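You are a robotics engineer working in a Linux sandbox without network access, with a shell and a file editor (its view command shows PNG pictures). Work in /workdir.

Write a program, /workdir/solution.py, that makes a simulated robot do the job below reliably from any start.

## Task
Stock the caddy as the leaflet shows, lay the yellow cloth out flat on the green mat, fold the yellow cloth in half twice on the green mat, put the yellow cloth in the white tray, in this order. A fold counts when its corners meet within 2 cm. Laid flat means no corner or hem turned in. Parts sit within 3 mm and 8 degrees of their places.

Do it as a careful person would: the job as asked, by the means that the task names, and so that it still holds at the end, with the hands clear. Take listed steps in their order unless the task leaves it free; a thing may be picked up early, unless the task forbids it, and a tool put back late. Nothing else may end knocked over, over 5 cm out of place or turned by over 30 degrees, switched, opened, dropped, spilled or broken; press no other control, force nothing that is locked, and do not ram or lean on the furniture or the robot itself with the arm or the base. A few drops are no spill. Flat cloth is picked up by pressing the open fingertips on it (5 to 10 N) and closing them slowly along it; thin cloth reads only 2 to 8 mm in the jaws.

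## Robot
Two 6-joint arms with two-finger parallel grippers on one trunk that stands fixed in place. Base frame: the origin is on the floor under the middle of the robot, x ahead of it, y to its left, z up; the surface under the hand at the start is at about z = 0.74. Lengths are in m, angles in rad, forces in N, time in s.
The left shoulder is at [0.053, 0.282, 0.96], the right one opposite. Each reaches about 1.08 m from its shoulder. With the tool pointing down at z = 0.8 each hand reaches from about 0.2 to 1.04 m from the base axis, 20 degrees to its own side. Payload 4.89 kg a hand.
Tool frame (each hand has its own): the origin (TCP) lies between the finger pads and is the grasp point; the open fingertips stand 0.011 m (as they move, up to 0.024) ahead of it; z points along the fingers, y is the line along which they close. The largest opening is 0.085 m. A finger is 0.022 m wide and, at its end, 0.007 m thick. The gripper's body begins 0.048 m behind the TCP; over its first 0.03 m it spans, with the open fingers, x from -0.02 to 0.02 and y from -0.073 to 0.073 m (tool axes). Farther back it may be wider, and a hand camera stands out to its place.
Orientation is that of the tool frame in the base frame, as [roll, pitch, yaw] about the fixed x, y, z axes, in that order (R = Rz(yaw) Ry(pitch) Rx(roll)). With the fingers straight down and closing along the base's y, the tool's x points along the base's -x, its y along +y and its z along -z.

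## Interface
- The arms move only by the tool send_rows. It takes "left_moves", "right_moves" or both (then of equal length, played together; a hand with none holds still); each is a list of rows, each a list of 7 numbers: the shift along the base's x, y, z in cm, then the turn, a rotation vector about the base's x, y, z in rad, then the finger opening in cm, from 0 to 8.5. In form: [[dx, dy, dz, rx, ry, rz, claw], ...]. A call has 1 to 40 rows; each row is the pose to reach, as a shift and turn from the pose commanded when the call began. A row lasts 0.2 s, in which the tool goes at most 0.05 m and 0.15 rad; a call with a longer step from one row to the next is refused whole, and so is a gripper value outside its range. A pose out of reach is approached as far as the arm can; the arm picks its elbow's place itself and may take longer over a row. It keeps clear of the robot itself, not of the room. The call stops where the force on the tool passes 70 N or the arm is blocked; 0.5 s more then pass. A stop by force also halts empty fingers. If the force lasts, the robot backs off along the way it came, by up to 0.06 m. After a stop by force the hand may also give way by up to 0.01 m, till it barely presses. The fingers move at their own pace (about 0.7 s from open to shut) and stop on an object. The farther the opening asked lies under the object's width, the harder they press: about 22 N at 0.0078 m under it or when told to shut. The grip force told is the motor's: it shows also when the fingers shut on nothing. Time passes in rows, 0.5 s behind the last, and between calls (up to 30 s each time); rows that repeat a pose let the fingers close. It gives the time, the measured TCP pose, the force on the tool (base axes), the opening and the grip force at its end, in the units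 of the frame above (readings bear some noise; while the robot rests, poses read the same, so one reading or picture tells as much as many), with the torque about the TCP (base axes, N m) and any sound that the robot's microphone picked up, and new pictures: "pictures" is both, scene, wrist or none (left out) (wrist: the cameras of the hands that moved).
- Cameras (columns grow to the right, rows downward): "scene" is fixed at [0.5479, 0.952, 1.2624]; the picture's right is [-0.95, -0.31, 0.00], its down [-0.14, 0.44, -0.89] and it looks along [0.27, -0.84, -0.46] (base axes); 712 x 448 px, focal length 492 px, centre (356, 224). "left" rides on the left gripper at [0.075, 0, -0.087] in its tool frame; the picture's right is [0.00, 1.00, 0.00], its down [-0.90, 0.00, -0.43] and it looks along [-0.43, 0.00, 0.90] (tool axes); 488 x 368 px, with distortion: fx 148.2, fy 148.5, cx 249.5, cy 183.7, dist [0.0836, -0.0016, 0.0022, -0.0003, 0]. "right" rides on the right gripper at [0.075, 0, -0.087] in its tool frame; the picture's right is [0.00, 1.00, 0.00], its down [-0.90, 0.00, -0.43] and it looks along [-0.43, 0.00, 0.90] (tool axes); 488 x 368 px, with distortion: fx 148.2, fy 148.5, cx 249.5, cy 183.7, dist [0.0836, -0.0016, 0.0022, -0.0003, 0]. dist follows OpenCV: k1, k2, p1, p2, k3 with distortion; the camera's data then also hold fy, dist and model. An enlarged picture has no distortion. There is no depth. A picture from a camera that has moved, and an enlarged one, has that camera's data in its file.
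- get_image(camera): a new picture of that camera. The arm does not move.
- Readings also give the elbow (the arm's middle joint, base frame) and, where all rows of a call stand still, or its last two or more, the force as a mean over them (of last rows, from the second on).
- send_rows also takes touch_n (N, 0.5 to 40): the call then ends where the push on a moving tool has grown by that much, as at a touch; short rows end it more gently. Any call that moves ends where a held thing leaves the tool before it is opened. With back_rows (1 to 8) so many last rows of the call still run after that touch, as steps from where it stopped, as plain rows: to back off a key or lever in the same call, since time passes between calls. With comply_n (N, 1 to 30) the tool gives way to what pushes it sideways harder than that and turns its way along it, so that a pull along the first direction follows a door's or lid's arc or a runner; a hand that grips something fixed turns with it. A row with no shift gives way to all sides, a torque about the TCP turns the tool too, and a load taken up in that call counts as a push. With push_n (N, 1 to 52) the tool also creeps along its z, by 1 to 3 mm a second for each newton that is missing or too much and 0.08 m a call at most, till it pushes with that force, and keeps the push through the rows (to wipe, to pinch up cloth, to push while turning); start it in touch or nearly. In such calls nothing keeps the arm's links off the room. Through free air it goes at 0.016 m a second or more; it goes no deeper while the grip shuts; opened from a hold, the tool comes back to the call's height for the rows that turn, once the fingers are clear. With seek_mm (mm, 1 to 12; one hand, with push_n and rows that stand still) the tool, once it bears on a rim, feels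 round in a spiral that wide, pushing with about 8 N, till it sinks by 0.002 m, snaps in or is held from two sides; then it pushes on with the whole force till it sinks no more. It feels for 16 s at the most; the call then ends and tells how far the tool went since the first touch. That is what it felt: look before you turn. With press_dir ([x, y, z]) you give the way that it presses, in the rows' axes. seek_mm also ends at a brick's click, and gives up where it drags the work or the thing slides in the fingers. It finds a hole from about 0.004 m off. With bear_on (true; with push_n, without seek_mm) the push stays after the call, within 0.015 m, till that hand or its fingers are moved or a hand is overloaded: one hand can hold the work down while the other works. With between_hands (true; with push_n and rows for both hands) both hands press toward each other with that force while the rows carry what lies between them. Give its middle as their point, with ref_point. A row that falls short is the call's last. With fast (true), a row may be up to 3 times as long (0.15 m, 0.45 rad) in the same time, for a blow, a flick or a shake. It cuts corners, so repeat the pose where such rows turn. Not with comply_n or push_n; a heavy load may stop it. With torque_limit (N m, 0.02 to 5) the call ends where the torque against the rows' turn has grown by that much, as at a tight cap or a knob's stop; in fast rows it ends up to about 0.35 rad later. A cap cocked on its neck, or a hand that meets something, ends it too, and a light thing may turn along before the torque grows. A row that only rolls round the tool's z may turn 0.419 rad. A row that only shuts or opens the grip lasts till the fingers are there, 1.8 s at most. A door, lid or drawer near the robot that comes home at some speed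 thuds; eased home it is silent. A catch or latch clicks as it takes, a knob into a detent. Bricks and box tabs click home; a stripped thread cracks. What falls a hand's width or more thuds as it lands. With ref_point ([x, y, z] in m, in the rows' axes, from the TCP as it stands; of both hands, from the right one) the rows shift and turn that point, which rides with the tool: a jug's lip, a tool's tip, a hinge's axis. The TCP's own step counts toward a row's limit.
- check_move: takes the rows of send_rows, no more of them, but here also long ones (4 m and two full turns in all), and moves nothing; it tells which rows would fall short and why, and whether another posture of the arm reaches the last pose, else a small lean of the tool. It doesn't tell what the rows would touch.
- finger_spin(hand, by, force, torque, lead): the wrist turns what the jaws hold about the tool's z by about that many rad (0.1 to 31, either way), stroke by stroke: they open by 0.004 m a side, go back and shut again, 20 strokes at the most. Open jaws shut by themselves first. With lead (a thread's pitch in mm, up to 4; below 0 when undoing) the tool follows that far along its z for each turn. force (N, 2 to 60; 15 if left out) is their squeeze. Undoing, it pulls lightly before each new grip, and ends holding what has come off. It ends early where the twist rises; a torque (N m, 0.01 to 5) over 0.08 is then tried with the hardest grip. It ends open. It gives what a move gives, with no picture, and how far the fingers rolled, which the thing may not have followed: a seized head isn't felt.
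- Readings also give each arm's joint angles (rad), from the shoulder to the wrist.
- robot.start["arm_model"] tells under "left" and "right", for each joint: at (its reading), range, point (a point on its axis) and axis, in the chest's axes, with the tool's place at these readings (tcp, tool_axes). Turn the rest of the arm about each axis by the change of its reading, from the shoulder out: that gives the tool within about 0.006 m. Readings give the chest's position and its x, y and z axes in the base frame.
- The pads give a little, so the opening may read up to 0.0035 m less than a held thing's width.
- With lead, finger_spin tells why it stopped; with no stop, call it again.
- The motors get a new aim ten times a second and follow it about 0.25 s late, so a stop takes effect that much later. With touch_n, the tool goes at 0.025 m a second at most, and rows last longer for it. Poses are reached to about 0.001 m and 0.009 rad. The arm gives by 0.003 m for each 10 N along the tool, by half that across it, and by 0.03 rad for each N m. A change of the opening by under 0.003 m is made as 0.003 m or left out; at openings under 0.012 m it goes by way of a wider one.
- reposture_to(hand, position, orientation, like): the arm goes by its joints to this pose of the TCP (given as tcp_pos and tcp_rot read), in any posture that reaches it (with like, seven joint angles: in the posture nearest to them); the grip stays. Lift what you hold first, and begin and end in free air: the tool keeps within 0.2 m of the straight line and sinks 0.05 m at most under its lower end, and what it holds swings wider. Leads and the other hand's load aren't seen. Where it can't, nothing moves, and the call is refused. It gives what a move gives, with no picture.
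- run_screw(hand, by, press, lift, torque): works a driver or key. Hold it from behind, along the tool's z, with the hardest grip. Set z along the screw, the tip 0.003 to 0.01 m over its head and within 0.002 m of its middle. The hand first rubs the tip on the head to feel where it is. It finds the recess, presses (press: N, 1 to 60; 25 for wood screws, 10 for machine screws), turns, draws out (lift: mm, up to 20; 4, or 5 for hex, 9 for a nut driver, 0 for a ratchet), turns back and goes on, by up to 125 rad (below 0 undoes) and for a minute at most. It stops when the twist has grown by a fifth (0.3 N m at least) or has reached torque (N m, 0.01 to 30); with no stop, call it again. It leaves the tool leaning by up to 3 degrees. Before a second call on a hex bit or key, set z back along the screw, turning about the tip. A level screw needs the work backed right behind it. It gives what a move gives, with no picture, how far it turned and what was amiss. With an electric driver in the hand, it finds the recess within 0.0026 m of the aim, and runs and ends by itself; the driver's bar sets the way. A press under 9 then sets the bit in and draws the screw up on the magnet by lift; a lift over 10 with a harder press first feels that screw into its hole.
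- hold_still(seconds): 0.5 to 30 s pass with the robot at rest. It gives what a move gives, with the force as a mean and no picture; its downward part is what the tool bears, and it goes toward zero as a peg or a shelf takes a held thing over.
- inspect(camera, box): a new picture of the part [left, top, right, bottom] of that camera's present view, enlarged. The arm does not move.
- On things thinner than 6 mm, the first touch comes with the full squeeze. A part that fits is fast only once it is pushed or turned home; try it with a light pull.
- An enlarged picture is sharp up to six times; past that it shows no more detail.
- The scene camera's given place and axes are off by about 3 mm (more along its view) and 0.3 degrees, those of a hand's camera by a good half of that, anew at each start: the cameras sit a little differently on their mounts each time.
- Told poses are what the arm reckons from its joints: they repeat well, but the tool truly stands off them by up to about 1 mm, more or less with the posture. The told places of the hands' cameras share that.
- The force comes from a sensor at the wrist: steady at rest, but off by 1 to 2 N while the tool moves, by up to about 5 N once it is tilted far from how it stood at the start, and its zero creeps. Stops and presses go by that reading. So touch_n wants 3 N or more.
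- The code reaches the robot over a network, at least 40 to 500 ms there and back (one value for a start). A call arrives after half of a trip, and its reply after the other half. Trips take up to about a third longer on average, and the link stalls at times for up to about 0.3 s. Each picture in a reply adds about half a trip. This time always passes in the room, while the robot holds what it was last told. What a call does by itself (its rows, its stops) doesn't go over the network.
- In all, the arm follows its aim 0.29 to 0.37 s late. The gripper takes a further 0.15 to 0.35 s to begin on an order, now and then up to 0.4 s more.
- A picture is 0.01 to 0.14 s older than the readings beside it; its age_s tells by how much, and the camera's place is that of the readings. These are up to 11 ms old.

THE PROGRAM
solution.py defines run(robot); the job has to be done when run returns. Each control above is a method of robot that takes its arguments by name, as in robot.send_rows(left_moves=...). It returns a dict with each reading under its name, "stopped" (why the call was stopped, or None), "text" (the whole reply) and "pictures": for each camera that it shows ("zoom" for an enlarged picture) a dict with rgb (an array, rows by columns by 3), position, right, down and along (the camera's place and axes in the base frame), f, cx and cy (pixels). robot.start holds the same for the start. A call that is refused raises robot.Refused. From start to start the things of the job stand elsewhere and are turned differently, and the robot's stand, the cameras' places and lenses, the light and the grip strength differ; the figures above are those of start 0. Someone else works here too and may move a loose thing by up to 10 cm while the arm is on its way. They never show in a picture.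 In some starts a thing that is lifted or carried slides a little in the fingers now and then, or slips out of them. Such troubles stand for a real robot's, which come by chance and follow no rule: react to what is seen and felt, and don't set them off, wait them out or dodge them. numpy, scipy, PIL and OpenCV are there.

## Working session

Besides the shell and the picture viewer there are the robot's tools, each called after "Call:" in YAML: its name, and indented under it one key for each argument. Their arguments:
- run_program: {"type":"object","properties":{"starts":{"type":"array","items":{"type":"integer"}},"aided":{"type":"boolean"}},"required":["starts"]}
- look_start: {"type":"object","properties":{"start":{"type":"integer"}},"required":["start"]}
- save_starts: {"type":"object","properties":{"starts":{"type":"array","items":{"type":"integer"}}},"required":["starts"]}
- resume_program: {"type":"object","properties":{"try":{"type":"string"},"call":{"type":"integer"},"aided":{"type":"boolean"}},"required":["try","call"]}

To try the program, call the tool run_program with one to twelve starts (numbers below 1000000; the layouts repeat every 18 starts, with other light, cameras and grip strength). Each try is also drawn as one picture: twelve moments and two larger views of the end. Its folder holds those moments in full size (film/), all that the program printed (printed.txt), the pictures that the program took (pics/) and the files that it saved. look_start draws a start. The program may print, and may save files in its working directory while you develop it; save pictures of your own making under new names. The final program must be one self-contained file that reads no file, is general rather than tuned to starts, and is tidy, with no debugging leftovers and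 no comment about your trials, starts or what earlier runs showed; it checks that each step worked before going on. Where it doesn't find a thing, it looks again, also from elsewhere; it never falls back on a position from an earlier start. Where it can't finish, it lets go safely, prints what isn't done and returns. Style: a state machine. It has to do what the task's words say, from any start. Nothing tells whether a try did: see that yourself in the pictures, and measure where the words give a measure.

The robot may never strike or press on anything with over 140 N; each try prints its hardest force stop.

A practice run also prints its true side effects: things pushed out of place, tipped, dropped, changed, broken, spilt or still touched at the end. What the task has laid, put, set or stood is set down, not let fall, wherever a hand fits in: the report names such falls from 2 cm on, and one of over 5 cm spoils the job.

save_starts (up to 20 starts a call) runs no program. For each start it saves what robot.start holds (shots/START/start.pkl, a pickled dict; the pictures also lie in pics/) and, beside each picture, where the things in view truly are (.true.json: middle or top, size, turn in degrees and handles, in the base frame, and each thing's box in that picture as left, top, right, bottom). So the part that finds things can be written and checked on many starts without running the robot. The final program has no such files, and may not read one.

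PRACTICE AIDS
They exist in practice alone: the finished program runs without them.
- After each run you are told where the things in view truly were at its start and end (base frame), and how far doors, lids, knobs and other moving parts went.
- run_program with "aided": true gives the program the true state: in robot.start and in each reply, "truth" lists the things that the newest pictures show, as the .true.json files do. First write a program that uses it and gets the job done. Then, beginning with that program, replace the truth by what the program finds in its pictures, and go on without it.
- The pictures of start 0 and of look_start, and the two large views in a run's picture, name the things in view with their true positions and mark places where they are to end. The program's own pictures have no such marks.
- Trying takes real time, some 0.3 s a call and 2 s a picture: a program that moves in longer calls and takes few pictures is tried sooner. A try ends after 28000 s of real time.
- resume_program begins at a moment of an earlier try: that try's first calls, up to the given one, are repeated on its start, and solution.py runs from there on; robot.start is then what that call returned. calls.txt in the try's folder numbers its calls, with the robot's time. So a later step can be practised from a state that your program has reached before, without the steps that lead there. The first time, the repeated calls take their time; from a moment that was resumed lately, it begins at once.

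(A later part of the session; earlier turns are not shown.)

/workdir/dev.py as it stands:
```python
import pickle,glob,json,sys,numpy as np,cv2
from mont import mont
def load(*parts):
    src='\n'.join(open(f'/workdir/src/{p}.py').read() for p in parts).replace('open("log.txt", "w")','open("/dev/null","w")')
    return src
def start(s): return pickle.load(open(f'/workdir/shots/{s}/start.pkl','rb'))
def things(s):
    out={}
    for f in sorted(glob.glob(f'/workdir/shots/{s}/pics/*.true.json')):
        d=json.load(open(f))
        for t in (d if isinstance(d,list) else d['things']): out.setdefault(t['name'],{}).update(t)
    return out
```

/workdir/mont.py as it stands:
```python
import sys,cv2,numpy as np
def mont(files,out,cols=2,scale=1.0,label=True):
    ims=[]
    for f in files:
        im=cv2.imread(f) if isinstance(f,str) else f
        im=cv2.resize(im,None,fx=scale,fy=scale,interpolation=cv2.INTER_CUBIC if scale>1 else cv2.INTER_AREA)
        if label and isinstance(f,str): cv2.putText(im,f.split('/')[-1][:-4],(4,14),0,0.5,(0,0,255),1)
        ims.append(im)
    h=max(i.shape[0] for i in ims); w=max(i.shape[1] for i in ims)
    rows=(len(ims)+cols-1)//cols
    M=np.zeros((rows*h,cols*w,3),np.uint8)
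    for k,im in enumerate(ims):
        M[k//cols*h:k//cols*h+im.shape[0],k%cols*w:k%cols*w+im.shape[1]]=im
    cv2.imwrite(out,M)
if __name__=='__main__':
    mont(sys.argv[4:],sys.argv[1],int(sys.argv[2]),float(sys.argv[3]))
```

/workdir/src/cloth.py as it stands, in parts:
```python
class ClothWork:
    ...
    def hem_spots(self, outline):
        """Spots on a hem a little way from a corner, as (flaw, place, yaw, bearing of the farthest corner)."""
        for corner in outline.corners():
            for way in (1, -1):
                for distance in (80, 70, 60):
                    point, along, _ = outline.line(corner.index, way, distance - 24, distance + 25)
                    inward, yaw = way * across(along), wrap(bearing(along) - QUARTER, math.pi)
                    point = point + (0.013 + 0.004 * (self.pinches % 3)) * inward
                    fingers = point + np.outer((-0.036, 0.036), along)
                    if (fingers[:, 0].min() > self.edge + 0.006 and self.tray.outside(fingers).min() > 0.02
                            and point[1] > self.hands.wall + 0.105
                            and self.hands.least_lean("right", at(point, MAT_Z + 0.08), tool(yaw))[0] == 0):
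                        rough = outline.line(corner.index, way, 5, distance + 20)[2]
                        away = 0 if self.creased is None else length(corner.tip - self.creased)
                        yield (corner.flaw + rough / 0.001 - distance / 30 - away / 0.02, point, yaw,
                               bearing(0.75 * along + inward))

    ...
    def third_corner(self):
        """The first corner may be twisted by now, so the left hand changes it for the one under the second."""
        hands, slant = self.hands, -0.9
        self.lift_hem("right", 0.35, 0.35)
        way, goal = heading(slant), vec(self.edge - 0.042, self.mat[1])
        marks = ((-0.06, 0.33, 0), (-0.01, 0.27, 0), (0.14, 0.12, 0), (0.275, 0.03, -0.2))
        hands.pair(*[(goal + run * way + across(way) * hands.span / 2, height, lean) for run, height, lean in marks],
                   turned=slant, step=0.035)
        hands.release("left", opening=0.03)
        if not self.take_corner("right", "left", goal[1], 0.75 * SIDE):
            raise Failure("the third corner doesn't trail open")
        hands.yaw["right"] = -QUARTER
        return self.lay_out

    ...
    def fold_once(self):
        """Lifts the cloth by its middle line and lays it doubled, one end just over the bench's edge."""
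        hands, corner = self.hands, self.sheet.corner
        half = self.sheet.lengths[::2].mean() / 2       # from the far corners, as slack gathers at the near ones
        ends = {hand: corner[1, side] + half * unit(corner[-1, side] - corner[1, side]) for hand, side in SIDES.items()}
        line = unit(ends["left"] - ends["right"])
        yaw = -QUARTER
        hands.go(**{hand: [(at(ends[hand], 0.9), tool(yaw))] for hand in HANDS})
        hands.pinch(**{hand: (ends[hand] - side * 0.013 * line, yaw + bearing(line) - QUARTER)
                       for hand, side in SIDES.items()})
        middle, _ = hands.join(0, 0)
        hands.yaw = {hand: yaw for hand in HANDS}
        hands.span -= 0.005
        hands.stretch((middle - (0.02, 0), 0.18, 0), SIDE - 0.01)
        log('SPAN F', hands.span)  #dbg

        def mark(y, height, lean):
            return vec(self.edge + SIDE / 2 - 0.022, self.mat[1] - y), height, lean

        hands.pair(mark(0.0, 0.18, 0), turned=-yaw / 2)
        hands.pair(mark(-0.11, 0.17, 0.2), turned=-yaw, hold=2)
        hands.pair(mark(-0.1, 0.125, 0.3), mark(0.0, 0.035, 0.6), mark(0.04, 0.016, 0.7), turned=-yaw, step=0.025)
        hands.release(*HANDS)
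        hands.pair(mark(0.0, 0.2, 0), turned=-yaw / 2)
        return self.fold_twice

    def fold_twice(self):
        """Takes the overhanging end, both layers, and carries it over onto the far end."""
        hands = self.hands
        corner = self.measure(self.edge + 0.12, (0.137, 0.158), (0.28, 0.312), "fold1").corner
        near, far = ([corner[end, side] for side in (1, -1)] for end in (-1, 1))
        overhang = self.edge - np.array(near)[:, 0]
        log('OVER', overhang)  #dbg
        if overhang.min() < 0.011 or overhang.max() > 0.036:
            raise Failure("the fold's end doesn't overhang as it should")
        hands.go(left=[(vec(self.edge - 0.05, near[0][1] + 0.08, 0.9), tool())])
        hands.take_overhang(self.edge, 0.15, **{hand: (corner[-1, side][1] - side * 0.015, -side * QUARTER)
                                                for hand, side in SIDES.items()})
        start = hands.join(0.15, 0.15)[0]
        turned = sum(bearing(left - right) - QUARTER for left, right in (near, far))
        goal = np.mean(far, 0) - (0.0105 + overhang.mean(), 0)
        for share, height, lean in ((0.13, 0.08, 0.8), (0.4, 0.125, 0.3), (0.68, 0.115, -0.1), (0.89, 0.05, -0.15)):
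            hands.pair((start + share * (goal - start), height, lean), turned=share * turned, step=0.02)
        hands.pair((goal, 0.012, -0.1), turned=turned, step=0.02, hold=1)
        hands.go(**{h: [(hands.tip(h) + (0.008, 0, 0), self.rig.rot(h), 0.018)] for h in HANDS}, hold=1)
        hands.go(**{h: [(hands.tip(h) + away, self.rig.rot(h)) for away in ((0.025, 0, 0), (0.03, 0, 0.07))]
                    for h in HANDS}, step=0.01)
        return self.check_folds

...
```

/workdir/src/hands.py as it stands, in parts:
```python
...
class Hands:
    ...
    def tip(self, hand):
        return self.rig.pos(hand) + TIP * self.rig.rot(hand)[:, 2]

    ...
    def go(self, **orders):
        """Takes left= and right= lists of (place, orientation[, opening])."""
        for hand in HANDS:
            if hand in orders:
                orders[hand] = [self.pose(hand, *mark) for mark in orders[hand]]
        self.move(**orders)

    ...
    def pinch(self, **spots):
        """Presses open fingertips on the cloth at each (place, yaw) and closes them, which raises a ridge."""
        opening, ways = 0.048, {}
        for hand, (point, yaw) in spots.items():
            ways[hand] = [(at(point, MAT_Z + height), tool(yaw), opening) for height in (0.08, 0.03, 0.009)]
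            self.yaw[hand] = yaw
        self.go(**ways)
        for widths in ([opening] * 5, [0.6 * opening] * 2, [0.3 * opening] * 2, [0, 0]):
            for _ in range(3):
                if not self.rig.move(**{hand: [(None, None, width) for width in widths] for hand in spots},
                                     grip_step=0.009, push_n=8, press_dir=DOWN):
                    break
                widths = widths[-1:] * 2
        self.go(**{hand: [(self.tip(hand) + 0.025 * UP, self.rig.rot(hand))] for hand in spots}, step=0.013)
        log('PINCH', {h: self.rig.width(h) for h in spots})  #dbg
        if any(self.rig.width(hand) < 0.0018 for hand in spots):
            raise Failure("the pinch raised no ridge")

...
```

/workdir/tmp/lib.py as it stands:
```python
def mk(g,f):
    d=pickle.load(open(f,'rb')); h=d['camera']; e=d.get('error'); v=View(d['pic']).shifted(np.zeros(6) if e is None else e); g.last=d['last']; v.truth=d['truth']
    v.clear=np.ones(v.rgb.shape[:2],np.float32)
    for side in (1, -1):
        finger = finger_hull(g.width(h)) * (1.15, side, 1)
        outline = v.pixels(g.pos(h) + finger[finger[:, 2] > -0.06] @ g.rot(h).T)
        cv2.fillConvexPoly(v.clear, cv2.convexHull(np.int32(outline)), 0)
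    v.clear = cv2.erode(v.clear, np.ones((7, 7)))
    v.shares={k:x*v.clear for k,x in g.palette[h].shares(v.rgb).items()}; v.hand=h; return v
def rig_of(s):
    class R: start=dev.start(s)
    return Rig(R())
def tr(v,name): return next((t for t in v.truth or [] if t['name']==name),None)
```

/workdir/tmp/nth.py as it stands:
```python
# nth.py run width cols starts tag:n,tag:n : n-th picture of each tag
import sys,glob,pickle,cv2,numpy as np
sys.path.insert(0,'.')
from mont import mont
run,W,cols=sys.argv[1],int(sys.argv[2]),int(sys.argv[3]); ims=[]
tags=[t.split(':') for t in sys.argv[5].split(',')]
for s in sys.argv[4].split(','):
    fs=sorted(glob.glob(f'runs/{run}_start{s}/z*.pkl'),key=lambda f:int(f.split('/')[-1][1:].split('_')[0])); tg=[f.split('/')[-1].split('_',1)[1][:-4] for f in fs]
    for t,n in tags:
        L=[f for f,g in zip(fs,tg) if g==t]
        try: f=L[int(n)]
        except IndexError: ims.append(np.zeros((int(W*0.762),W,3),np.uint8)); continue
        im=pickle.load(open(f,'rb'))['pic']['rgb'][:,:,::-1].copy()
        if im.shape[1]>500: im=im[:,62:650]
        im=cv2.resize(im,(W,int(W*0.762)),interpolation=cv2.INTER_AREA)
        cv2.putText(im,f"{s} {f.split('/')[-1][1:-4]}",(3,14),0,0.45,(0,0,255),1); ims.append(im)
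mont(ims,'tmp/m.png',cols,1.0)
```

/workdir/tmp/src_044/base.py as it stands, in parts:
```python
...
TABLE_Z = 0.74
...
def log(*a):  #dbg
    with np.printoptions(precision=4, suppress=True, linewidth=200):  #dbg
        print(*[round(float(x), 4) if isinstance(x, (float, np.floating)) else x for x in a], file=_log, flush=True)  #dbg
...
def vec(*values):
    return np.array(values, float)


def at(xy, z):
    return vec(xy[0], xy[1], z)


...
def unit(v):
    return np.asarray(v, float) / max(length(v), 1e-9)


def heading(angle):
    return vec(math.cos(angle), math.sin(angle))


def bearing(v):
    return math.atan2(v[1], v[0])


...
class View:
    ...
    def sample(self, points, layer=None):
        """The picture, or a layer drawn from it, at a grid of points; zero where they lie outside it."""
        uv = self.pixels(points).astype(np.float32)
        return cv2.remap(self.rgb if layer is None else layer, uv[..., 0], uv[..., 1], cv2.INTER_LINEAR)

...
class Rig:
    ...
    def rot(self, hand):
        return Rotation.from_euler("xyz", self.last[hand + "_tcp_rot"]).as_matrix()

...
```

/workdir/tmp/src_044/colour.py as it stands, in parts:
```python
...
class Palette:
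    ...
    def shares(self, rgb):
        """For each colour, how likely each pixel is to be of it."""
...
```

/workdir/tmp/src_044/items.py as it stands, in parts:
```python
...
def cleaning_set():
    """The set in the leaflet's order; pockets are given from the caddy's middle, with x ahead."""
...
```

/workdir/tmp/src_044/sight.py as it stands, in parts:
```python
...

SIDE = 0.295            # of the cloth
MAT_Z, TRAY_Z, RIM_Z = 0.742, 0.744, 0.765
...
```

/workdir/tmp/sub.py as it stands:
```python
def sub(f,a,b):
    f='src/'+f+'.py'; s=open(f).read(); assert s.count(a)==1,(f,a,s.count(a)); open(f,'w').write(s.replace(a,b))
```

View /workdir/tmp/m.png

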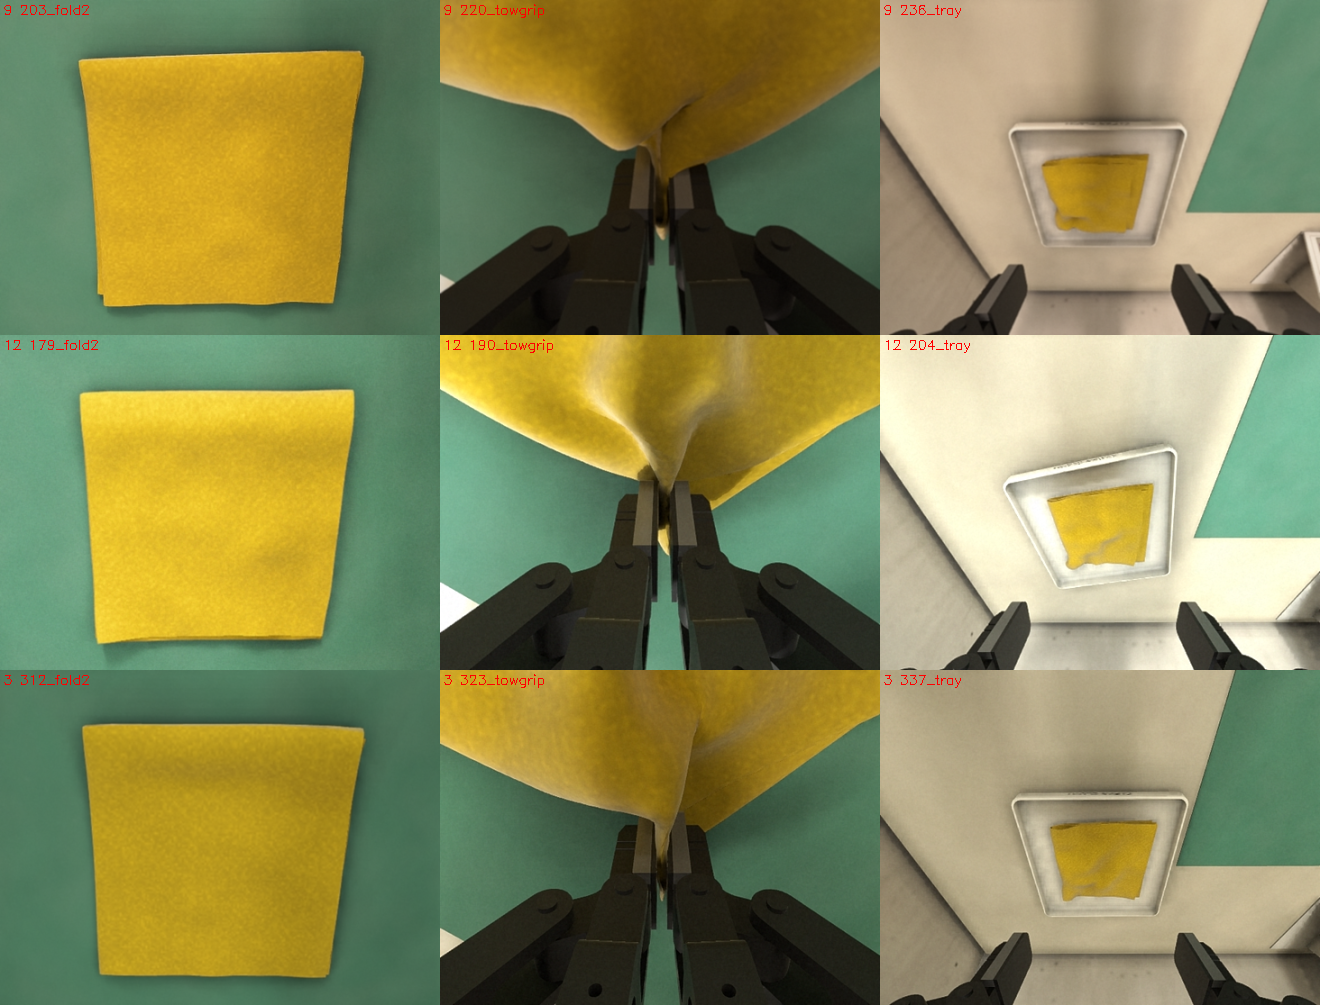

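```bash
cd /workdir && cp -r src tmp/src_046 && python3 - <<'EOF'
import sys; sys.path.insert(0,'tmp')
from sub import sub
sub('cloth','''way, goal = heading(slant), vec(self.edge - 0.042, self.mat[1])
        marks = ((-0.06, 0.33, 0), (-0.01, 0.27, 0), (0.14, 0.12, 0), (0.275, 0.03, -0.2))''',
'''way, goal = heading(slant), vec(self.edge - 0.042, max(self.mat[1], 0.0))
        marks = ((-0.1, 0.33, 0), (-0.07, 0.26, 0), (0.035, 0.19, 0), (0.14, 0.12, 0), (0.275, 0.03, -0.2))''')
sub('cloth','half = self.sheet.lengths[::2].mean() / 2       # from the far corners, as slack gathers at the near ones',
'half = max(self.sheet.lengths[::2].mean(), SIDE) / 2    # from the far corners, as slack gathers at the near')
sub('sight','SIDE = 0.295 ','SIDE = 0.297 ')
sub('cloth','self.edge + SIDE / 2 - 0.022','self.edge + SIDE / 2 - 0.023')
sub('hands','opening, ways = 0.048, {}','opening, ways = 0.044, {}')
sub('cloth','for distance in (80, 70, 60):','for distance in (74, 59):')
sub('cloth','goal = np.mean(far, 0) - (0.0105 + overhang.mean(), 0)','goal = np.mean(far, 0) + (-0.0085 - overhang.mean(), 0.005)     # the top layers will creep back when towed')
sub('cloth','''        hands.go(**{h: [(hands.tip(h) + away, self.rig.rot(h)) for away in ((0.025, 0, 0), (0.03, 0, 0.07))]''',
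'''        hands.go(**{h: [(hands.tip(h) + away, self.rig.rot(h)) for away in ((0.012, 0, 0.016), (0.02, 0, 0.07))]''')
EOF
grep -n "FAIL\|STATE\|FOUND swab\|EXAM\|TOP swab\|PRE\|GRIP" runs/044_start18/log.txt | cut -c1-330 | sed -n 1,70p | grep -n "" | sed -n 20,70p
```

```text
20:113:FAIL put stopped in row 5 (left hand): the held thing left the tool; the commanded pose is now the measured one
21:116:STATE recover 103.0
22:117:STATE survey 103.0
23:125:FOUND swab tube 0.5841 (array([-1.9,  1.2]), None) False
24:136:STATE examine 125.6
25:144:EXAM alcohol dropper 0.9232 [0.8778 0.2034 0.7573] 92.5776 2.3468 {'name': 'alcohol dropper', 'centre': [0.888, 0.202, 0.756], 'size': [0.032, 0.032, 0.09], 'yaw': 92.0, 'tilt': 90, 'foot_top_z': [0.735, 0.777]}
26:145:STATE locate 134.8
27:149:STATE turn_up 142.8
28:151:STATE nudge 142.8
29:157:STATE examine 153.3
30:166:EXAM alcohol dropper 0.9459 [0.8787 0.1846 0.7557] 90.6639 2.0758 {'name': 'alcohol dropper', 'centre': [0.888, 0.183, 0.756], 'size': [0.032, 0.032, 0.09], 'yaw': 91.0, 'tilt': 90, 'foot_top_z': [0.733, 0.778]}
31:167:STATE locate 162.6
32:175:STATE turn_up 168.7
33:177:STATE nudge 168.7
34:183:STATE examine 179.2
35:192:EXAM alcohol dropper 0.9172 [0.8798 0.1651 0.7578] 91.7855 2.8377 {'name': 'alcohol dropper', 'centre': [0.889, 0.164, 0.758], 'size': [0.032, 0.032, 0.09], 'yaw': -87.0, 'tilt': 90, 'foot_top_z': [0.736, 0.779]}
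36:193:STATE locate 188.3
37:201:STATE turn_up 195.2
38:203:STATE nudge 195.2
39:209:STATE examine 206.3
40:218:EXAM alcohol dropper 0.9183 [0.8812 0.1464 0.7577] 92.465 3.5303 {'name': 'alcohol dropper', 'centre': [0.89, 0.145, 0.758], 'size': [0.032, 0.032, 0.09], 'yaw': -88.0, 'tilt': 90, 'foot_top_z': [0.74, 0.775]}
41:219:STATE locate 215.5
42:227:STATE turn_up 222.1
43:233:GRIP 0.0312
44:242:STATE examine 244.9
45:250:EXAM alcohol dropper 0.9482 [ 0.708  -0.0197  0.7564] 92.1662 109.6645 {'name': 'alcohol dropper', 'centre': [0.705, -0.014, 0.758], 'size': [0.032, 0.032, 0.09], 'yaw': 19.0, 'tilt': 90, 'foot_top_z': [0.739, 0.776]}
46:251:STATE locate 253.6
47:256:STATE turn_up 260.5
48:262:GRIP 0.0312
49:271:STATE examine 287.0
50:279:EXAM alcohol dropper 0.9592 [ 0.7256 -0.0177  0.7795] 1.2923 67.3885 {'name': 'alcohol dropper', 'centre': [0.726, -0.02, 0.787], 'size': [0.032, 0.032, 0.09], 'yaw': -81.0, 'tilt': 0, 'foot_top_z': [0.742, 0.832]}
51:280:STATE locate 293.8
52:289:STATE take 301.7
53:294:PRE 0.9863 1.4083
54:297:GRIP 0.0316
55:298:STATE put 310.7
56:311:STATE locate 324.1
57:321:TOP swab tube 0.3715 0.001 (array([-1.3,  0.3]), None)
58:322:FAIL locate the swab tube isn't where it was
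59:325:STATE recover 325.8
60:326:STATE survey 325.8
61:333:FOUND swab tube 0.5986 (array([-1.3,  1.9]), None) True
62:344:STATE examine 347.2
63:352:EXAM swab tube 0.6737 [0.7851 0.2765 0.778 ] 1.0333 -123.8766 {'name': 'swab tube', 'centre': [0.786, 0.275, 0.787], 'size': [0.027, 0.027, 0.095], 'yaw': 131.0, 'tilt': 0, 'foot_top_z': [0.74, 0.835]}
64:353:STATE locate 356.3
65:357:TOP swab tube 0.4098 0.0013 (array([-0.4,  0.3]), None)
66:358:FAIL locate the swab tube isn't where it was
67:361:STATE recover 364.1
68:362:STATE survey 364.1
69:369:FOUND swab tube 0.5968 (array([-1. ,  1.6]), None) True
70:380:STATE examine 385.3
```

```bash
cd /workdir && cat src/items.py
```

```text
# ---------------------------------------------------------------- the things to stock

CIRCLE = np.array([heading(a) for a in np.arange(24) * math.pi / 12])
PACK = np.array([(3.5, 1), (-3.5, 1), (-3.5, -1), (3.5, -1)])
CADDY_Z, POCKET_Z = 0.768, 0.748
CADDY_HALF = vec(0.065, 0.1225)


class Item:
    """One thing of the set. Its shape is a stack of bands, (colours, height, radius, height, radius, ...) in mm.

    A band with the colour "any" may look like anything, as labels and shaded white do.
    Its pose is the middle of its foot and a frame whose z runs from there to its head.
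    """

    def __init__(self, name, colour, pocket, grip, width, bands, section=CIRCLE):
        self.name, self.colour, self.section = name, colour, section
        self.pocket, self.grip, self.width = vec(*pocket) / 1000, grip / 1000, width / 1000
        self.bands = [(band[0].split(), vec(*band[1:]).reshape(-1, 2) / 1000) for band in bands]
        self.profile = np.vstack([profile for _, profile in self.bands])
        self.height, self.radius = self.profile.max(0)
        self.waist = 0.4 * self.height
        self.round = section is CIRCLE
        self.play = 0.018 if self.round else 0.01       # how far the jaws open to leave it in its pocket
        self.tall = self.height - self.grip > 0.065     # its head has to pass beside the palm
        self.foot, self.frame = None, np.eye(3)
        self.stocked = self.doubtful = False
        self.decoys = []

    @property
    def yaw(self):
        return bearing(self.frame[:, 0])

    @property
    def upright(self):
        return self.frame[2, 2] > 0.98

    @property
    def middle(self):
        return self.foot + self.waist * self.frame[:, 2]

    def rings(self, profile, foot, frame):
        heights = np.repeat(profile[:, :1], len(self.section), 0)
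        return foot + np.hstack([np.kron(profile[:, 1:], self.section), heights]) @ frame.T

    def points(self):
        return self.rings(self.profile, self.foot, self.frame)

    def posts(self):
        """Upright cylinders (x, y, radius, top) that enclose it."""
        levels = np.linspace(0.01, self.height, 12 if self.round else 5)
        radii = np.interp(levels - 0.003, *self.profile.T).clip(0.007) + (0 if self.round else 0.0015)
        bulge = length(self.frame[:2, 2])
        return [(x, y, r, z + bulge * r) for level, r in zip(levels, radii)
                for aside in ([0] if self.round else np.linspace(-0.029, 0.029, 7))
                for x, y, z in [self.foot + self.frame @ (aside, 0, level)]]

    def closing(self):
        """A level direction square to its axis along which the jaws can close on it."""
        return unit(across(self.frame[:, 2]) if self.round else self.frame[:2, self.thin_side()])

    def thin_side(self):
        return int(abs(self.frame[2, 1]) < 0.6)

    def widths(self, level, reach):
        """Its widths along that direction, within `reach` of a level over its foot."""
        radii = np.interp(level + np.linspace(-reach, reach, 13), *self.profile.T)
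        return 2 * radii * (1 if self.round else self.section[0, self.thin_side()])

    def holds(self):
        """The levels at which it is even enough to be gripped."""
        levels = [self.waist, *np.linspace(0.002, self.height - 0.002, 8)]
        return [level for level in levels if np.ptp(self.widths(level, 0.011)) < 0.005 < self.widths(level, 0.011).min() / 2]

    def votes(self, views, points, probes):
        """For a grid of points, the share of the probes around each that have its colour in the views."""
        layers = [np.dstack([view.shares[self.colour], view.clear]) for view in views]
        hits, seen = sum(view.sample(points + probe, layer)
                         for view, layer in zip(views, layers) for probe in probes).transpose(2, 0, 1)
        return cv2.GaussianBlur(hits / np.maximum(seen, 1.8 * len(probes)), (0, 0), 1)

    def search(self, views, others, fallen_near):
        """Stands it where the bench looks most like it in all the views; gives how well it shows there."""
        points = plan_grid((0.54, -0.3), (1.12, 0.74), TABLE_Z, 0.004)
        score = self.votes(views, points, [at(0.65 * r * offset, z) for colours, profile in self.bands
                                           if colours == [self.colour] for offset in CIRCLE[::8]
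                                           for z, r in (profile[0] * 0.7 + profile[1] * 0.3, profile[-1])])
        if fallen_near is not None:
            for level in (0, CADDY_Z - TABLE_Z):
                lump = [at(0.3 * self.width * offset, level + 0.6 * self.width) for offset in CIRCLE[::4]]
                score = np.maximum(score, self.votes(views, points, lump))
            score *= 1 - 0.5 * np.linalg.norm(points - fallen_near, axis=-1)
        for decoy in self.decoys:
            score[np.linalg.norm(points[..., :2] - decoy, axis=-1) < 0.05] *= 0.6
        for other in others:
            score[np.linalg.norm((points - other.middle)[..., :2], axis=-1) < other.radius + self.radius + 0.004] = 0
        self.foot, self.frame = points[np.unravel_index(score.argmax(), score.shape)], np.eye(3)
        self.fit(*views)
        return max(float(score.max()), self.share(*views))

    def match(self, view, foot, frame):
        """Draws it into a view; gives a score, and the agreeing and the whole area of its telling parts."""
        level = (view.position - foot) @ frame[:, 2]
        bands = sorted(self.bands, key=lambda band: -abs(band[1][[0, -1], 0].mean() - level))
        uv = [view.pixels(self.rings(profile, foot, frame)) for _, profile in bands]
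        size = vec(*view.rgb.shape[1::-1])
        low = np.clip(np.floor(np.vstack(uv).min(0)) - 2, 0, size - 2).astype(int)
        high = np.clip(np.ceil(np.vstack(uv).max(0)) + 3, low + 1, size).astype(int)
        window = np.s_[low[1]:high[1], low[0]:high[0]]
        agree, telling = np.zeros((2, *(high - low)[::-1]), np.float32)
        for (colours, _), points in zip(bands, uv):
            fine = np.zeros(3 * (high - low)[::-1], np.uint8)
            cv2.fillConvexPoly(fine, cv2.convexHull(np.int32(((points - low) * 3 + 1) * 16)), 255, shift=4)
            band = cv2.resize(fine, tuple(high - low), interpolation=cv2.INTER_AREA) / np.float32(255)
            agree += band * (sum(view.shares[c][window] for c in colours if c != "any") - agree)
            telling += band * (("any" not in colours) - telling)
        hits, area = float((agree * telling).sum()), float((view.clear[window] * telling).sum())
        return (float(agree.sum()) + hits - area) / 2, hits, area

    def refine(self, views, middle, frame, freedoms, effort):
        """The best score near a pose, with its middle and frame; `freedoms` picks among three shifts and turns."""
        def pose(values):
            step = np.zeros(6)
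            step[freedoms] = values
            return middle + step[:3] / 1000, turn(step[3:] / 30) @ frame

        def misfit(values):
            place, axes = pose(values)
            return -sum(self.match(view, place - self.waist * axes[:, 2], axes)[0] for view in views)

        simplex = np.vstack([np.zeros(len(freedoms)), 4 * np.eye(len(freedoms))])
        best = optimize.minimize(misfit, simplex[0], method="Nelder-Mead",
                                 options=dict(initial_simplex=simplex, xatol=0.05, fatol=np.inf, maxfev=effort))
        return -best.fun, *pose(best.x)

    def share(self, *views):
        """How much of it has its colours in the views."""
        _, hits, area = np.sum([self.match(view, self.foot, self.frame) for view in views], 0)
        return (hits + 20) / (area + 20)

    def fit(self, *views):
        """Refines its place and its yaw; gives how far that moved it."""
        before = self.middle
        if self.upright and not self.round:
            self.frame = max((turn(angle * UP) @ self.frame for angle in np.arange(0, math.pi, 0.13)),
                             key=lambda frame: sum(self.match(view, self.foot, frame)[0] for view in views))
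        freedoms = [0, 1] if self.round and self.upright else [0, 1, 5]
        _, middle, self.frame = self.refine(views, before, self.frame, freedoms, 150)
        self.foot = middle - self.waist * self.frame[:, 2]
        return length(middle - before)

    def fit_fallen(self, views):
        """Finds its whole pose from close views, whether it stands, lies or is on its head."""
        grids = [plan_grid(self.middle[:2] - 0.08, self.middle[:2] + 0.08, z, 0.003) for z in np.arange(0.745, 0.83, 0.006)]
        votes = np.array([self.votes(views, grid, np.zeros((1, 3))) for grid in grids])
        weights = np.maximum(votes - 0.85 * votes.max(), 0) + 1e-12
        lump = np.tensordot(weights, np.array(grids), 3) / weights.sum()
        lying = [turn(QUARTER * vec(0, 1, 0)) @ turn(roll * UP) for roll in ([0] if self.round else [0, QUARTER])]
        frames = [turn(yaw * UP) @ frame for frame in lying for yaw in np.arange(12) * math.pi / 6]
        frames += [turn(yaw * UP) @ np.diag([1.0, way, way]) for way in (1, -1)
                   for yaw in np.arange(1 if self.round else 6) * math.pi / 6]
        rough = sorted((self.refine(views, lump, frame, [0, 1, 2], 30) for frame in frames), key=lambda pose: -pose[0])
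        poses = [self.refine(views, middle, frame, list(range(6)), 250) for _, middle, frame in rough[:4]]
        _, middle, frame = max(poses, key=lambda pose: pose[0])
        poses = [self.refine(views, *pose, list(range(6)), 250) for pose in ((middle, frame), self.reversed(middle, frame))]
        log('  fallen', [round(p[0]) for p in rough[:6]], [round(p[0]) for p in poses], self.print_level(views, *poses[0][1:]) if not self.round else '')  #dbg
        _, middle, self.frame = max(poses, key=lambda pose: pose[0] if self.round else self.print_level(views, *pose[1:]))
        self.foot = middle - self.waist * self.frame[:, 2]

    def reversed(self, middle, frame):
        """The pose with head and foot exchanged."""
        return middle + (self.height - 2 * self.waist) * frame[:, 2], frame * (1, -1, -1)

    def print_level(self, views, middle, frame):
        """How high the print lies on the pack's faces; its large lettering is at the head."""
        x, z = np.meshgrid(np.linspace(-0.029, 0.029, 80), np.linspace(0.005, self.height - 0.005, 80))
        ink = np.zeros(x.shape)
        for view in views:
            facing = unit(view.position - middle) @ frame[:, 1]
            face = np.dstack([x, np.full(x.shape, math.copysign(self.radius, facing)), z - self.waist])
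            light = view.sample(middle + face @ frame.T)[..., :2].mean(-1)
            ink += facing ** 2 * np.maximum(0.9 - light / (np.percentile(light, 75) + 1), 0)
        return float((ink * z).sum() / (ink.sum() + 1e-9))


def cleaning_set():
    """The set in the leaflet's order; pockets are given from the caddy's middle, with x ahead."""
    def dropper(name, colour, y):
        return Item(name, colour, (32.1, y), 32, 32, [
            (colour, 0, 16, 14, 16), (colour + " any", 14, 16, 37, 16), (colour, 37, 16, 49, 16, 60, 8),
            (colour, 61, 9.5, 75, 9.5), (colour, 75, 4.5, 90, 1.8)])

    return [
        Item("air blower", "orange", (32.1, 84.4), 37, 52, [
            ("black", 0, 17, 20, 17), ("orange", 20, 17, 32, 23.5, 48, 26, 64, 23, 78, 14.5, 86, 6),
            ("black", 86, 6, 125, 2)]),
        dropper("acetone dropper", "red", 14.6),
        dropper("alcohol dropper", "blue", -42.1),
        Item("swab tube", "green", (32.1, -95.8), 40, 25, [
            ("green", 0, 12.5, 38, 12.5), ("green any", 38, 12.5, 58, 12.5), ("green", 58, 12.5, 80, 12.5),
            ("white any", 80, 13.5, 95, 13.5)]),
        Item("inspection loupe", "black", (-32.1, 91.3), 30, 32.5, [
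            ("black", 0, 20, 26, 20, 29, 16.3), ("black", 29, 16.3, 46, 16.3), ("any", 46, 12, 46, 12)]),
        Item("lens tissue pack", "yellow", (-32.1, 17.6), 34, 20, [("yellow", 0, 10, 62, 10)], PACK),
        Item("finger cot tub", "pink", (-32.1, -52.1), 30, 32, [
            ("pink", 0, 15, 40, 15), ("pink", 40, 16, 50, 16), ("white any", 50, 12, 50, 12)]),
        Item("lens brush", "purple", (-32.1, -99.8), 29, 21, [
            ("purple", 0, 9, 3, 10.5, 25, 10.5, 53, 8), ("any", 53, 7.7, 66, 7.7),
            ("black", 66, 7.7, 82, 10, 90, 6)]),
    ]


class Caddy:
    """Found by the coloured rings round its pockets."""

    def __init__(self, items, palette):
        self.items, self.palette = items, palette
        self.middle, self.yaw = None, 0.0

    def pocket(self, item):
        return at(self.middle, CADDY_Z) + turn(self.yaw * UP) @ at(item.pocket, 0)

    def seat(self, item):
        return at(self.pocket(item), POCKET_Z)

    def enter(self, item):
        """Notes that the item sits in its pocket."""
        item.foot, item.frame, item.stocked = self.seat(item), turn((self.yaw + QUARTER) * UP), True

    def corners(self, margin):
        return box_points(self.middle - CADDY_HALF - margin, self.middle + CADDY_HALF + margin, CADDY_Z)

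    def covers(self, points, margin):
        local = (points[..., :2] - self.middle) @ turn(self.yaw * UP)[:2, :2]
        return (abs(local) < CADDY_HALF + margin).all(-1)

    def responses(self, chart, items):
        """For each item, how much each place of the chart looks like the middle of its ring."""
        tint = self.palette.tint(chart.rgb)
        reach = int(0.05 / chart.cell)
        x, y = np.mgrid[-reach:reach + 1, -reach:reach + 1] * chart.cell
        for item in items:
            outside = np.hypot(x, y) - item.bands[0][1][:2, 1].max()
            if not item.round:
                cos, sin = heading(self.yaw)
                outside = np.maximum(abs(x * cos + y * sin) - 0.01, abs(y * cos - x * sin) - 0.035)
            ring, beside = (np.exp(-0.5 * ((outside - gap) / 0.0006) ** 2) for gap in (0.0041, 0.0068))
            inside = np.exp(-0.5 * ((outside - 0.0018) / 0.0004) ** 2)
            kernel = ring / ring.sum() - 0.5 * (beside / beside.sum() + inside / inside.sum())
            colour, white = (vec(*Palette.TINTS[name][:3]) * (1, 1, 0.5) for name in (item.colour, "white"))
            nearness = -np.linalg.norm(tint * (1, 1, 0.5) - colour, axis=-1) / length(white - colour)
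            yield item, cv2.filter2D(np.float32(nearness), -1, np.float32(kernel))

    def search(self, view):
        chart = Chart(view, (0.62, -0.02), (1.14, 0.7), CADDY_Z, 0.0015)
        maps = [(item, cv2.dilate(response, np.ones((3, 3)))) for item, response in self.responses(chart, self.items)]
        best = 0
        for yaw in np.arange(-0.6, 0.6, 0.025):
            shifts = [np.rint((turn(yaw * UP)[:2, :2] @ item.pocket) / chart.cell).astype(int) for item, _ in maps]
            total = sum(np.roll(response, -shift, (0, 1)) for (_, response), shift in zip(maps, shifts))
            if total.max() > best:
                best, self.yaw = total.max(), yaw
                self.middle = chart.points[np.unravel_index(total.argmax(), total.shape)][:2]

    def rings(self, view):
        """The middles of the empty pockets' rings that show clearly near where they are expected."""
        chart = Chart(view, self.middle - CADDY_HALF - 0.03, self.middle + CADDY_HALF + 0.03, CADDY_Z, 0.0005)
        found = {}
        for item, response in self.responses(chart, [item for item in self.items if not item.stocked]):
            response[np.linalg.norm(chart.points - self.pocket(item), axis=-1) > 0.007] = 0
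            peak = np.maximum(response - 0.7 * response.max(), 0)
            log('   ring', item.colour, response.max()) if LOUD else 0  #dbg
            if response.max() > 0.24:
                found[item] = np.tensordot(peak, chart.points, 2) / peak.sum()
        return found

    def settle(self, rings):
        """Moves the caddy's pose onto measured rings."""
        seen, drawn = np.array([p[:2] for p in rings.values()]), np.array([item.pocket for item in rings])
        if len(rings) > 2:
            a, b = drawn - drawn.mean(0), seen - seen.mean(0)
            self.yaw = math.atan2(np.sum(a[:, 0] * b[:, 1] - a[:, 1] * b[:, 0]), np.sum(a * b))
        self.middle = seen.mean(0) - turn(self.yaw * UP)[:2, :2] @ drawn.mean(0)
LOUD = False  #dbg
```

```bash
cd /workdir && ls runs/044_start18/*_top.pkl; grep -h "TOP swab\|SEATED\|PRE" runs/044_start*/log.txt | grep "TOP swab" | cut -c1-60; grep -n "swab" runs/044_start18/log.txt | cut -c1-120 | head; python3 tmp/nth.py 044 440 3 18 top:-1,top:-2,top:-4,examine:-1,examine:-2,examine:-3; cat src/colour.py
```

```text
runs/044_start18/z021_top.pkl
runs/044_start18/z038_top.pkl
runs/044_start18/z055_top.pkl
runs/044_start18/z082_top.pkl
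runs/044_start18/z096_top.pkl
runs/044_start18/z110_top.pkl
runs/044_start18/z124_top.pkl
runs/044_start18/z144_top.pkl
runs/044_start18/z164_top.pkl
runs/044_start18/z181_top.pkl
runs/044_start18/z202_top.pkl
runs/044_start18/z223_top.pkl
runs/044_start18/z244_top.pkl
TOP swab tube 0.3715 0.001 (array([-1.3,  0.3]), None)
TOP swab tube 0.4098 0.0013 (array([-0.4,  0.3]), None)
TOP swab tube 0.3728 0.0019 (array([-1.3, -0.2]), None)
TOP swab tube 0.3979 0.0012 (array([-0.6,  0.4]), None)
TOP swab tube 0.8659 0.0013 (array([ 1.1, -0.4]), None)
TOP swab tube 0.8378 0.0017 (array([ 0. , -0.5]), None)
TOP swab tube 0.879 0.0012 (array([-0.1,  2.1]), None)
TOP swab tube 0.8718 0.0012 (array([1.2, 0.8]), None)
TOP swab tube 0.852 0.0006 (array([-0.4,  0.4]), None)
TOP swab tube 0.8605 0.0024 (array([ 1. , -1.7]), None)
TOP swab tube 0.8752 0.0038 (array([1.9, 0. ]), None)
TOP swab tube 0.9224 0.0009 (array([0.2, 0.5]), None)
TOP swab tube 0.898 0.0034 (array([ 0.2, -0.3]), None)
TOP swab tube 0.878 0.0035 (array([ 1.3, -1.4]), None)
TOP swab tube 0.8209 0.0005 (array([0. , 0.6]), None)
13:FOUND swab tube 0.5818 (array([-2.2,  2. ]), None) False
97:  near swab tube 0.3544
125:FOUND swab tube 0.5841 (array([-1.9,  1.2]), None) False
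170:  near swab tube 0.5897
196:  near swab tube 0.8127
222:  near swab tube 1.0
285:  near swab tube 1.0
312:PLAN swab tube 0.012 [-0.9  0.  -0.9]
315:  near swab tube 0.3381
321:TOP swab tube 0.3715 0.001 (array([-1.3,  0.3]), None)


# ---------------------------------------------------------------- colours

class Palette:
    """Sorts a camera's pixels by their tint against the bare bench. Gloss may wash a tint out."""

    # log red/green, log blue/green, log brightness; palest part of the tint; spread of the hue, of the brightness
    TINTS = {
        "bench": (0.0, 0.01, -0.2, 1, 0.06, 0.35), "floor": (-0.08, 0.12, -0.7, 0.3, 0.07, 0.3),
        "white": (-0.05, 0.1, 0.27, 0.8, 0.05, 0.1), "black": (-0.01, 0.03, -1.8, 1, 0.13, 0.45),
        "mat": (-0.47, -0.06, -0.45, 0.6, 0.045, 0.35), "green": (-0.62, -0.36, -0.75, 0.38, 0.055, 0.45),
        "orange": (0.65, -0.6, -0.6, 0.5, 0.09, 0.5), "red": (0.92, -0.05, -0.85, 0.5, 0.07, 0.5),
        "blue": (-0.52, 0.66, -0.75, 0.45, 0.09, 0.5), "yellow": (0.07, -0.82, -0.4, 0.4, 0.07, 0.5),
        "pink": (0.38, 0.18, -0.45, 0.6, 0.06, 0.4), "purple": (0.35, 0.68, -0.8, 0.4, 0.06, 0.45),
    }

    def __init__(self, view, side):
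        ys = sorted((0.2 * side, 0.55 * side))
        pixels = Chart(view, (0.66, ys[0]), (1.0, ys[1]), TABLE_Z, 0.003).rgb.reshape(-1, 3)
        self.bench = np.median(pixels[pixels.min(1) > 45], 0).astype(np.float32)

    def tint(self, rgb):
        shade = np.log((rgb.astype(np.float32) + 8) / (self.bench + 8))
        return np.stack([shade[..., 0] - shade[..., 1], shade[..., 2] - shade[..., 1], shade.mean(-1)], -1)

    def shares(self, rgb):
        """For each colour, how likely each pixel is to be of it."""
        red, blue, light = cv2.split(self.tint(rgb))
        odds = {}
        for name, (r, b, level, palest, hue_spread, spread) in self.TINTS.items():
            part = np.clip((red * r + blue * b) / (r * r + b * b), palest, 1.1)
            miss = ((red - part * r) ** 2 + (blue - part * b) ** 2) / hue_spread ** 2 + ((light - level) / spread) ** 2
            odds[name] = np.exp(-0.5 * miss)
        total = sum(odds.values()) + 1e-6
        return {name: value / total for name, value in odds.items()}
```

View /workdir/tmp/m.png

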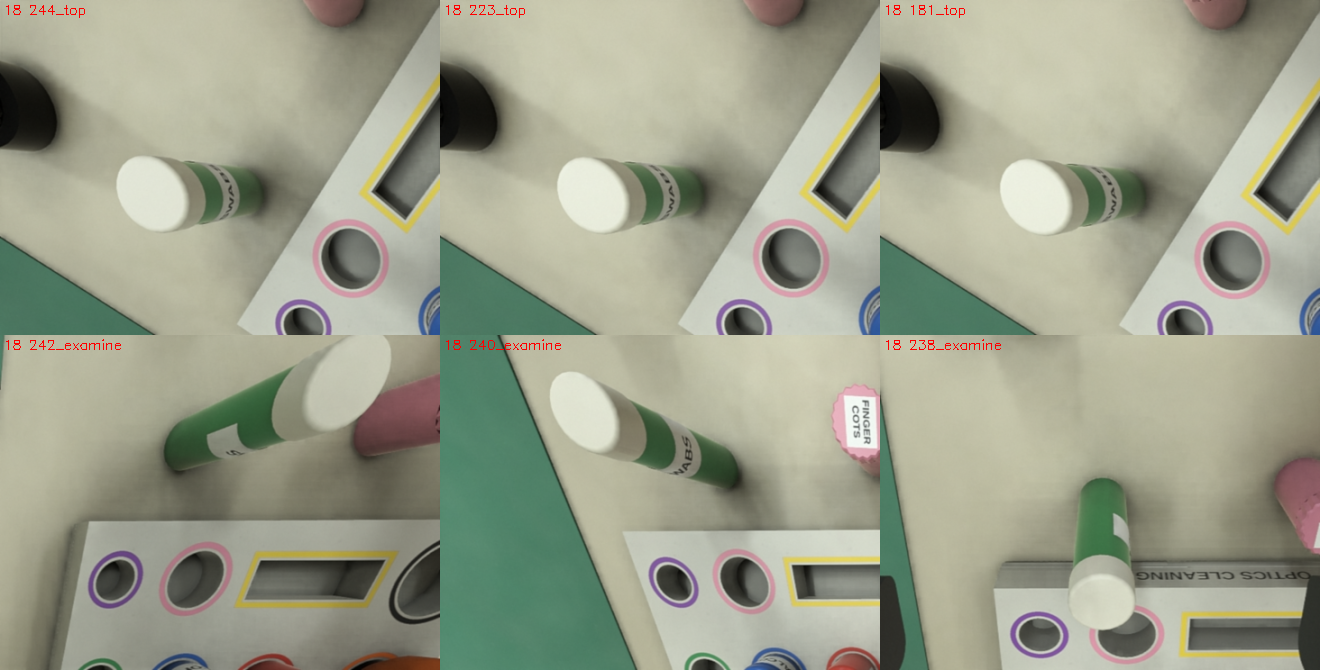

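```bash
cd /workdir && cat > tmp/g6.py <<'EOF'
import dev, numpy as np, glob, re, json
exec(dev.load('base','colour','items','stock')); exec(open('tmp/lib.py').read())
np.set_printoptions(precision=2,suppress=True,linewidth=200)
def rig_run(d):
    s=int(d.split('start')[1]); 
    try: return rig_of(s)
    except FileNotFoundError: return None
import os
print(os.listdir('runs/044_start18')[:8], os.listdir('runs/044_start18/pics')[:8] if os.path.isdir('runs/044_start18/pics') else '')
EOF
PYTHONPATH=. python3 tmp/g6.py
```

```text
Traceback (most recent call last):
  File "/workdir/tmp/g6.py", line 1, in <module>
    import dev, numpy as np, glob, re, json
  File "/workdir/dev.py", line 1, in <module>
    import pickle,glob,json,sys,numpy as np,cv2
ModuleNotFoundError: No module named 'cv2'
```

Call:
save_starts:
  starts: [18,19,20,21,22,23,24,25,26,27,28,29]

```text
shots/18: start.pkl, pics/000_scene.true.json, pics/000_right.true.json, pics/000_left.true.json
shots/19: start.pkl, pics/000_scene.true.json, pics/000_right.true.json, pics/000_left.true.json
shots/20: start.pkl, pics/000_scene.true.json, pics/000_right.true.json, pics/000_left.true.json
shots/21: start.pkl, pics/000_scene.true.json, pics/000_right.true.json, pics/000_left.true.json
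shots/22: start.pkl, pics/000_scene.true.json, pics/000_right.true.json, pics/000_left.true.json
shots/23: start.pkl, pics/000_scene.true.json, pics/000_right.true.json, pics/000_left.true.json
shots/24: start.pkl, pics/000_scene.true.json, pics/000_right.true.json, pics/000_left.true.json
shots/25: start.pkl, pics/000_scene.true.json, pics/000_right.true.json, pics/000_left.true.json
shots/26: start.pkl, pics/000_scene.true.json, pics/000_right.true.json, pics/000_left.true.json
shots/27: start.pkl, pics/000_scene.true.json, pics/000_right.true.json, pics/000_left.true.json
shots/28: start.pkl, pics/000_scene.true.json, pics/000_right.true.json, pics/000_left.true.json
shots/29: start.pkl, pics/000_scene.true.json, pics/000_right.true.json, pics/000_left.true.json
```

```bash
cd /workdir; echo $PYTHONPATH; cat > tmp/g6.py <<'EOF'
import sys; sys.path.insert(0,'.')
import dev, numpy as np, glob, re, json
exec(dev.load('base','colour','items','stock')); exec(open('tmp/lib.py').read())
np.set_printoptions(precision=2,suppress=True,linewidth=200)
# tints of each item's telling colour, in the top pictures
names={}
for s in range(18,30):
    g=rig_of(s); items=cleaning_set(); P=g.palette['left']; row=[]
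    L=open(f'runs/044_start{s}/log.txt').read()
    tops=re.findall(r'#(\d+) zoom left top\n(?:.*\n)*?TOP (\D+) ([\d.]+)',L)
    done=set()
    for n,name,sh in tops:
        if name in done or name!='swab tube': continue
        done.add(name)
        v=mk(g,glob.glob(f'runs/044_start{s}/z{int(n):03d}_top.pkl')[0]); it=next(i for i in items if i.name==name); t=tr(v,name)
        it.foot=at(t['centre'],TABLE_Z)
        u=unit((v.position-it.foot)[:2]); pts=np.array([[it.foot+at(0.0125*heading(bearing(u)+a),z) for a in np.linspace(-1,1,15)] for z in np.r_[np.linspace(0.005,0.035,8),np.linspace(0.061,0.068,3)]])
        tint=P.tint(v.sample(pts)); sh2={k:float(v.sample(pts,x).mean()) for k,x in v.shares.items()}
        print(s,sh,P.bench,np.median(tint[:8].reshape(-1,3),0),np.median(tint[8:].reshape(-1,3),0),{k:round(x,2) for k,x in sh2.items() if x>0.05})
EOF
python3 tmp/g6.py
```

```text
18 0.3715 [175. 168. 129.] [-0.21 -0.06 -0.7 ] [-0.32 -0.09 -0.62] {'bench': 0.07, 'floor': 0.2, 'mat': 0.29, 'green': 0.41}
19 0.8659 [192. 170. 140.] [-0.24 -0.21 -0.79] [-0.28 -0.23 -0.75] {'bench': 0.06, 'green': 0.88}
20 0.8378 [210. 183. 149.] [-0.2  -0.18 -0.96] [-0.29 -0.22 -0.87] {'black': 0.06, 'green': 0.89}
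21 0.879 [188. 172. 142.] [-0.22 -0.2  -0.93] [-0.3  -0.23 -0.92] {'green': 0.95}
22 0.8718 [186. 178. 154.] [-0.24 -0.17 -0.83] [-0.36 -0.23 -0.79] {'green': 0.9}
23 0.852 [206. 194. 172.] [-0.22 -0.17 -0.94] [-0.31 -0.2  -0.84] {'floor': 0.07, 'green': 0.86}
24 0.8605 [200. 178. 141.] [-0.21 -0.18 -0.81] [-0.29 -0.22 -0.78] {'bench': 0.09, 'floor': 0.07, 'green': 0.82}
25 0.8752 [186. 164. 136.] [-0.24 -0.18 -0.66] [-0.31 -0.21 -0.69] {'bench': 0.08, 'green': 0.87}
26 0.9224 [226. 204. 173.] [-0.29 -0.22 -0.93] [-0.35 -0.26 -0.88] {'green': 0.99}
27 0.898 [192. 177. 147.] [-0.23 -0.22 -0.74] [-0.25 -0.22 -0.68] {'green': 0.98}
28 0.878 [171. 153. 123.] [-0.26 -0.22 -0.76] [-0.33 -0.24 -0.72] {'bench': 0.09, 'floor': 0.06, 'green': 0.84}
29 0.8209 [179. 165. 148.] [-0.21 -0.18 -0.94] [-0.28 -0.2  -0.84] {'floor': 0.06, 'green': 0.87}
```

```bash
cd /workdir && cat > tmp/g7.py <<'EOF'
import sys; sys.path.insert(0,'.')
import dev, numpy as np, glob, re, json
exec(dev.load('base','colour','items','stock')); exec(open('tmp/lib.py').read())
np.set_printoptions(precision=2,suppress=True,linewidth=200)
from mont import mont
ims=[]
for s in range(18,30):
    g=rig_of(s); P=g.palette['left']; row=[]
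    fs=sorted(glob.glob(f'runs/044_start{s}/z*_top.pkl'))[:4]+sorted(glob.glob(f'runs/044_start{s}/z*_survey.pkl'))[:3]
    for f in fs:
        v=mk(g,f); t=P.tint(v.rgb).reshape(-1,3); m=(abs(t[:,0])<0.12)&(abs(t[:,1])<0.25)&(t[:,2]>-0.4)
        row.append(np.median(t[m],0)[:2])
    print(s,P.bench,*row)
    if s in (18,19): ims+=[g.lens['left'].rgb[:,:,::-1].copy(), v.rgb[:,:,::-1].copy(), mk(g,fs[0]).rgb[:,:,::-1].copy()]
mont([cv2.resize(i,(440,332)) for i in ims],'tmp/m.png',3,1.0)
EOF
python3 tmp/g7.py
```

```text
18 [175. 168. 129.] [-0.03  0.12] [-0.04  0.12] [-0.04  0.13] [-0.05  0.14] [-0.04  0.13] [-0.03  0.11] [-0.03  0.11]
19 [192. 170. 140.] [-0.  0.] [-0.    0.01] [-0.    0.01] [-0.01  0.01] [-0.03  0.02] [-0.01  0.  ] [-0.01 -0.  ]
20 [210. 183. 149.] [-0.01 -0.  ] [-0.01 -0.  ] [-0.01 -0.01] [-0.02 -0.  ] [-0.01 -0.01] [-0.01 -0.01] [-0.01 -0.01]
21 [188. 172. 142.] [-0.01  0.01] [-0.02  0.02] [-0.01  0.01] [-0.01  0.01] [-0.02  0.01] [-0.01  0.  ] [-0.01 -0.  ]
22 [186. 178. 154.] [-0.02  0.  ] [-0.02  0.01] [-0.02  0.01] [-0.03  0.01] [-0.03  0.01] [-0.02 -0.  ] [-0.02 -0.  ]
23 [206. 194. 172.] [-0.    0.02] [-0.    0.02] [-0.01  0.02] [-0.01  0.02] [-0.01  0.03] [-0.01  0.02] [-0.    0.01]
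24 [200. 178. 141.] [-0.01  0.01] [-0.01  0.01] [-0.01  0.02] [-0.01  0.01] [-0.01  0.  ] [-0.01  0.01] [-0.01  0.01]
25 [186. 164. 136.] [-0.02  0.01] [-0.01  0.01] [-0.02  0.02] [-0.02  0.02] [-0.04  0.05] [-0.02  0.01] [-0.02  0.01]
26 [226. 204. 173.] [-0.03 -0.01] [-0.03 -0.01] [-0.03  0.  ] [-0.03 -0.01] [-0.03 -0.01] [-0.03 -0.01] [-0.03 -0.01]
27 [192. 177. 147.] [-0.03  0.01] [-0.02 -0.  ] [-0.03  0.  ] [-0.02 -0.01] [-0.05  0.04] [-0.02 -0.01] [-0.02 -0.01]
28 [171. 153. 123.] [-0.01  0.03] [-0.01  0.04] [-0.02  0.03] [-0.01  0.02] [-0.04  0.08] [-0.02  0.03] [-0.01  0.02]
29 [179. 165. 148.] [-0.01 -0.  ] [-0.01  0.  ] [-0.02  0.01] [-0.02  0.01] [-0.01 -0.01] [-0.01 -0.01] [-0.01 -0.01]
```

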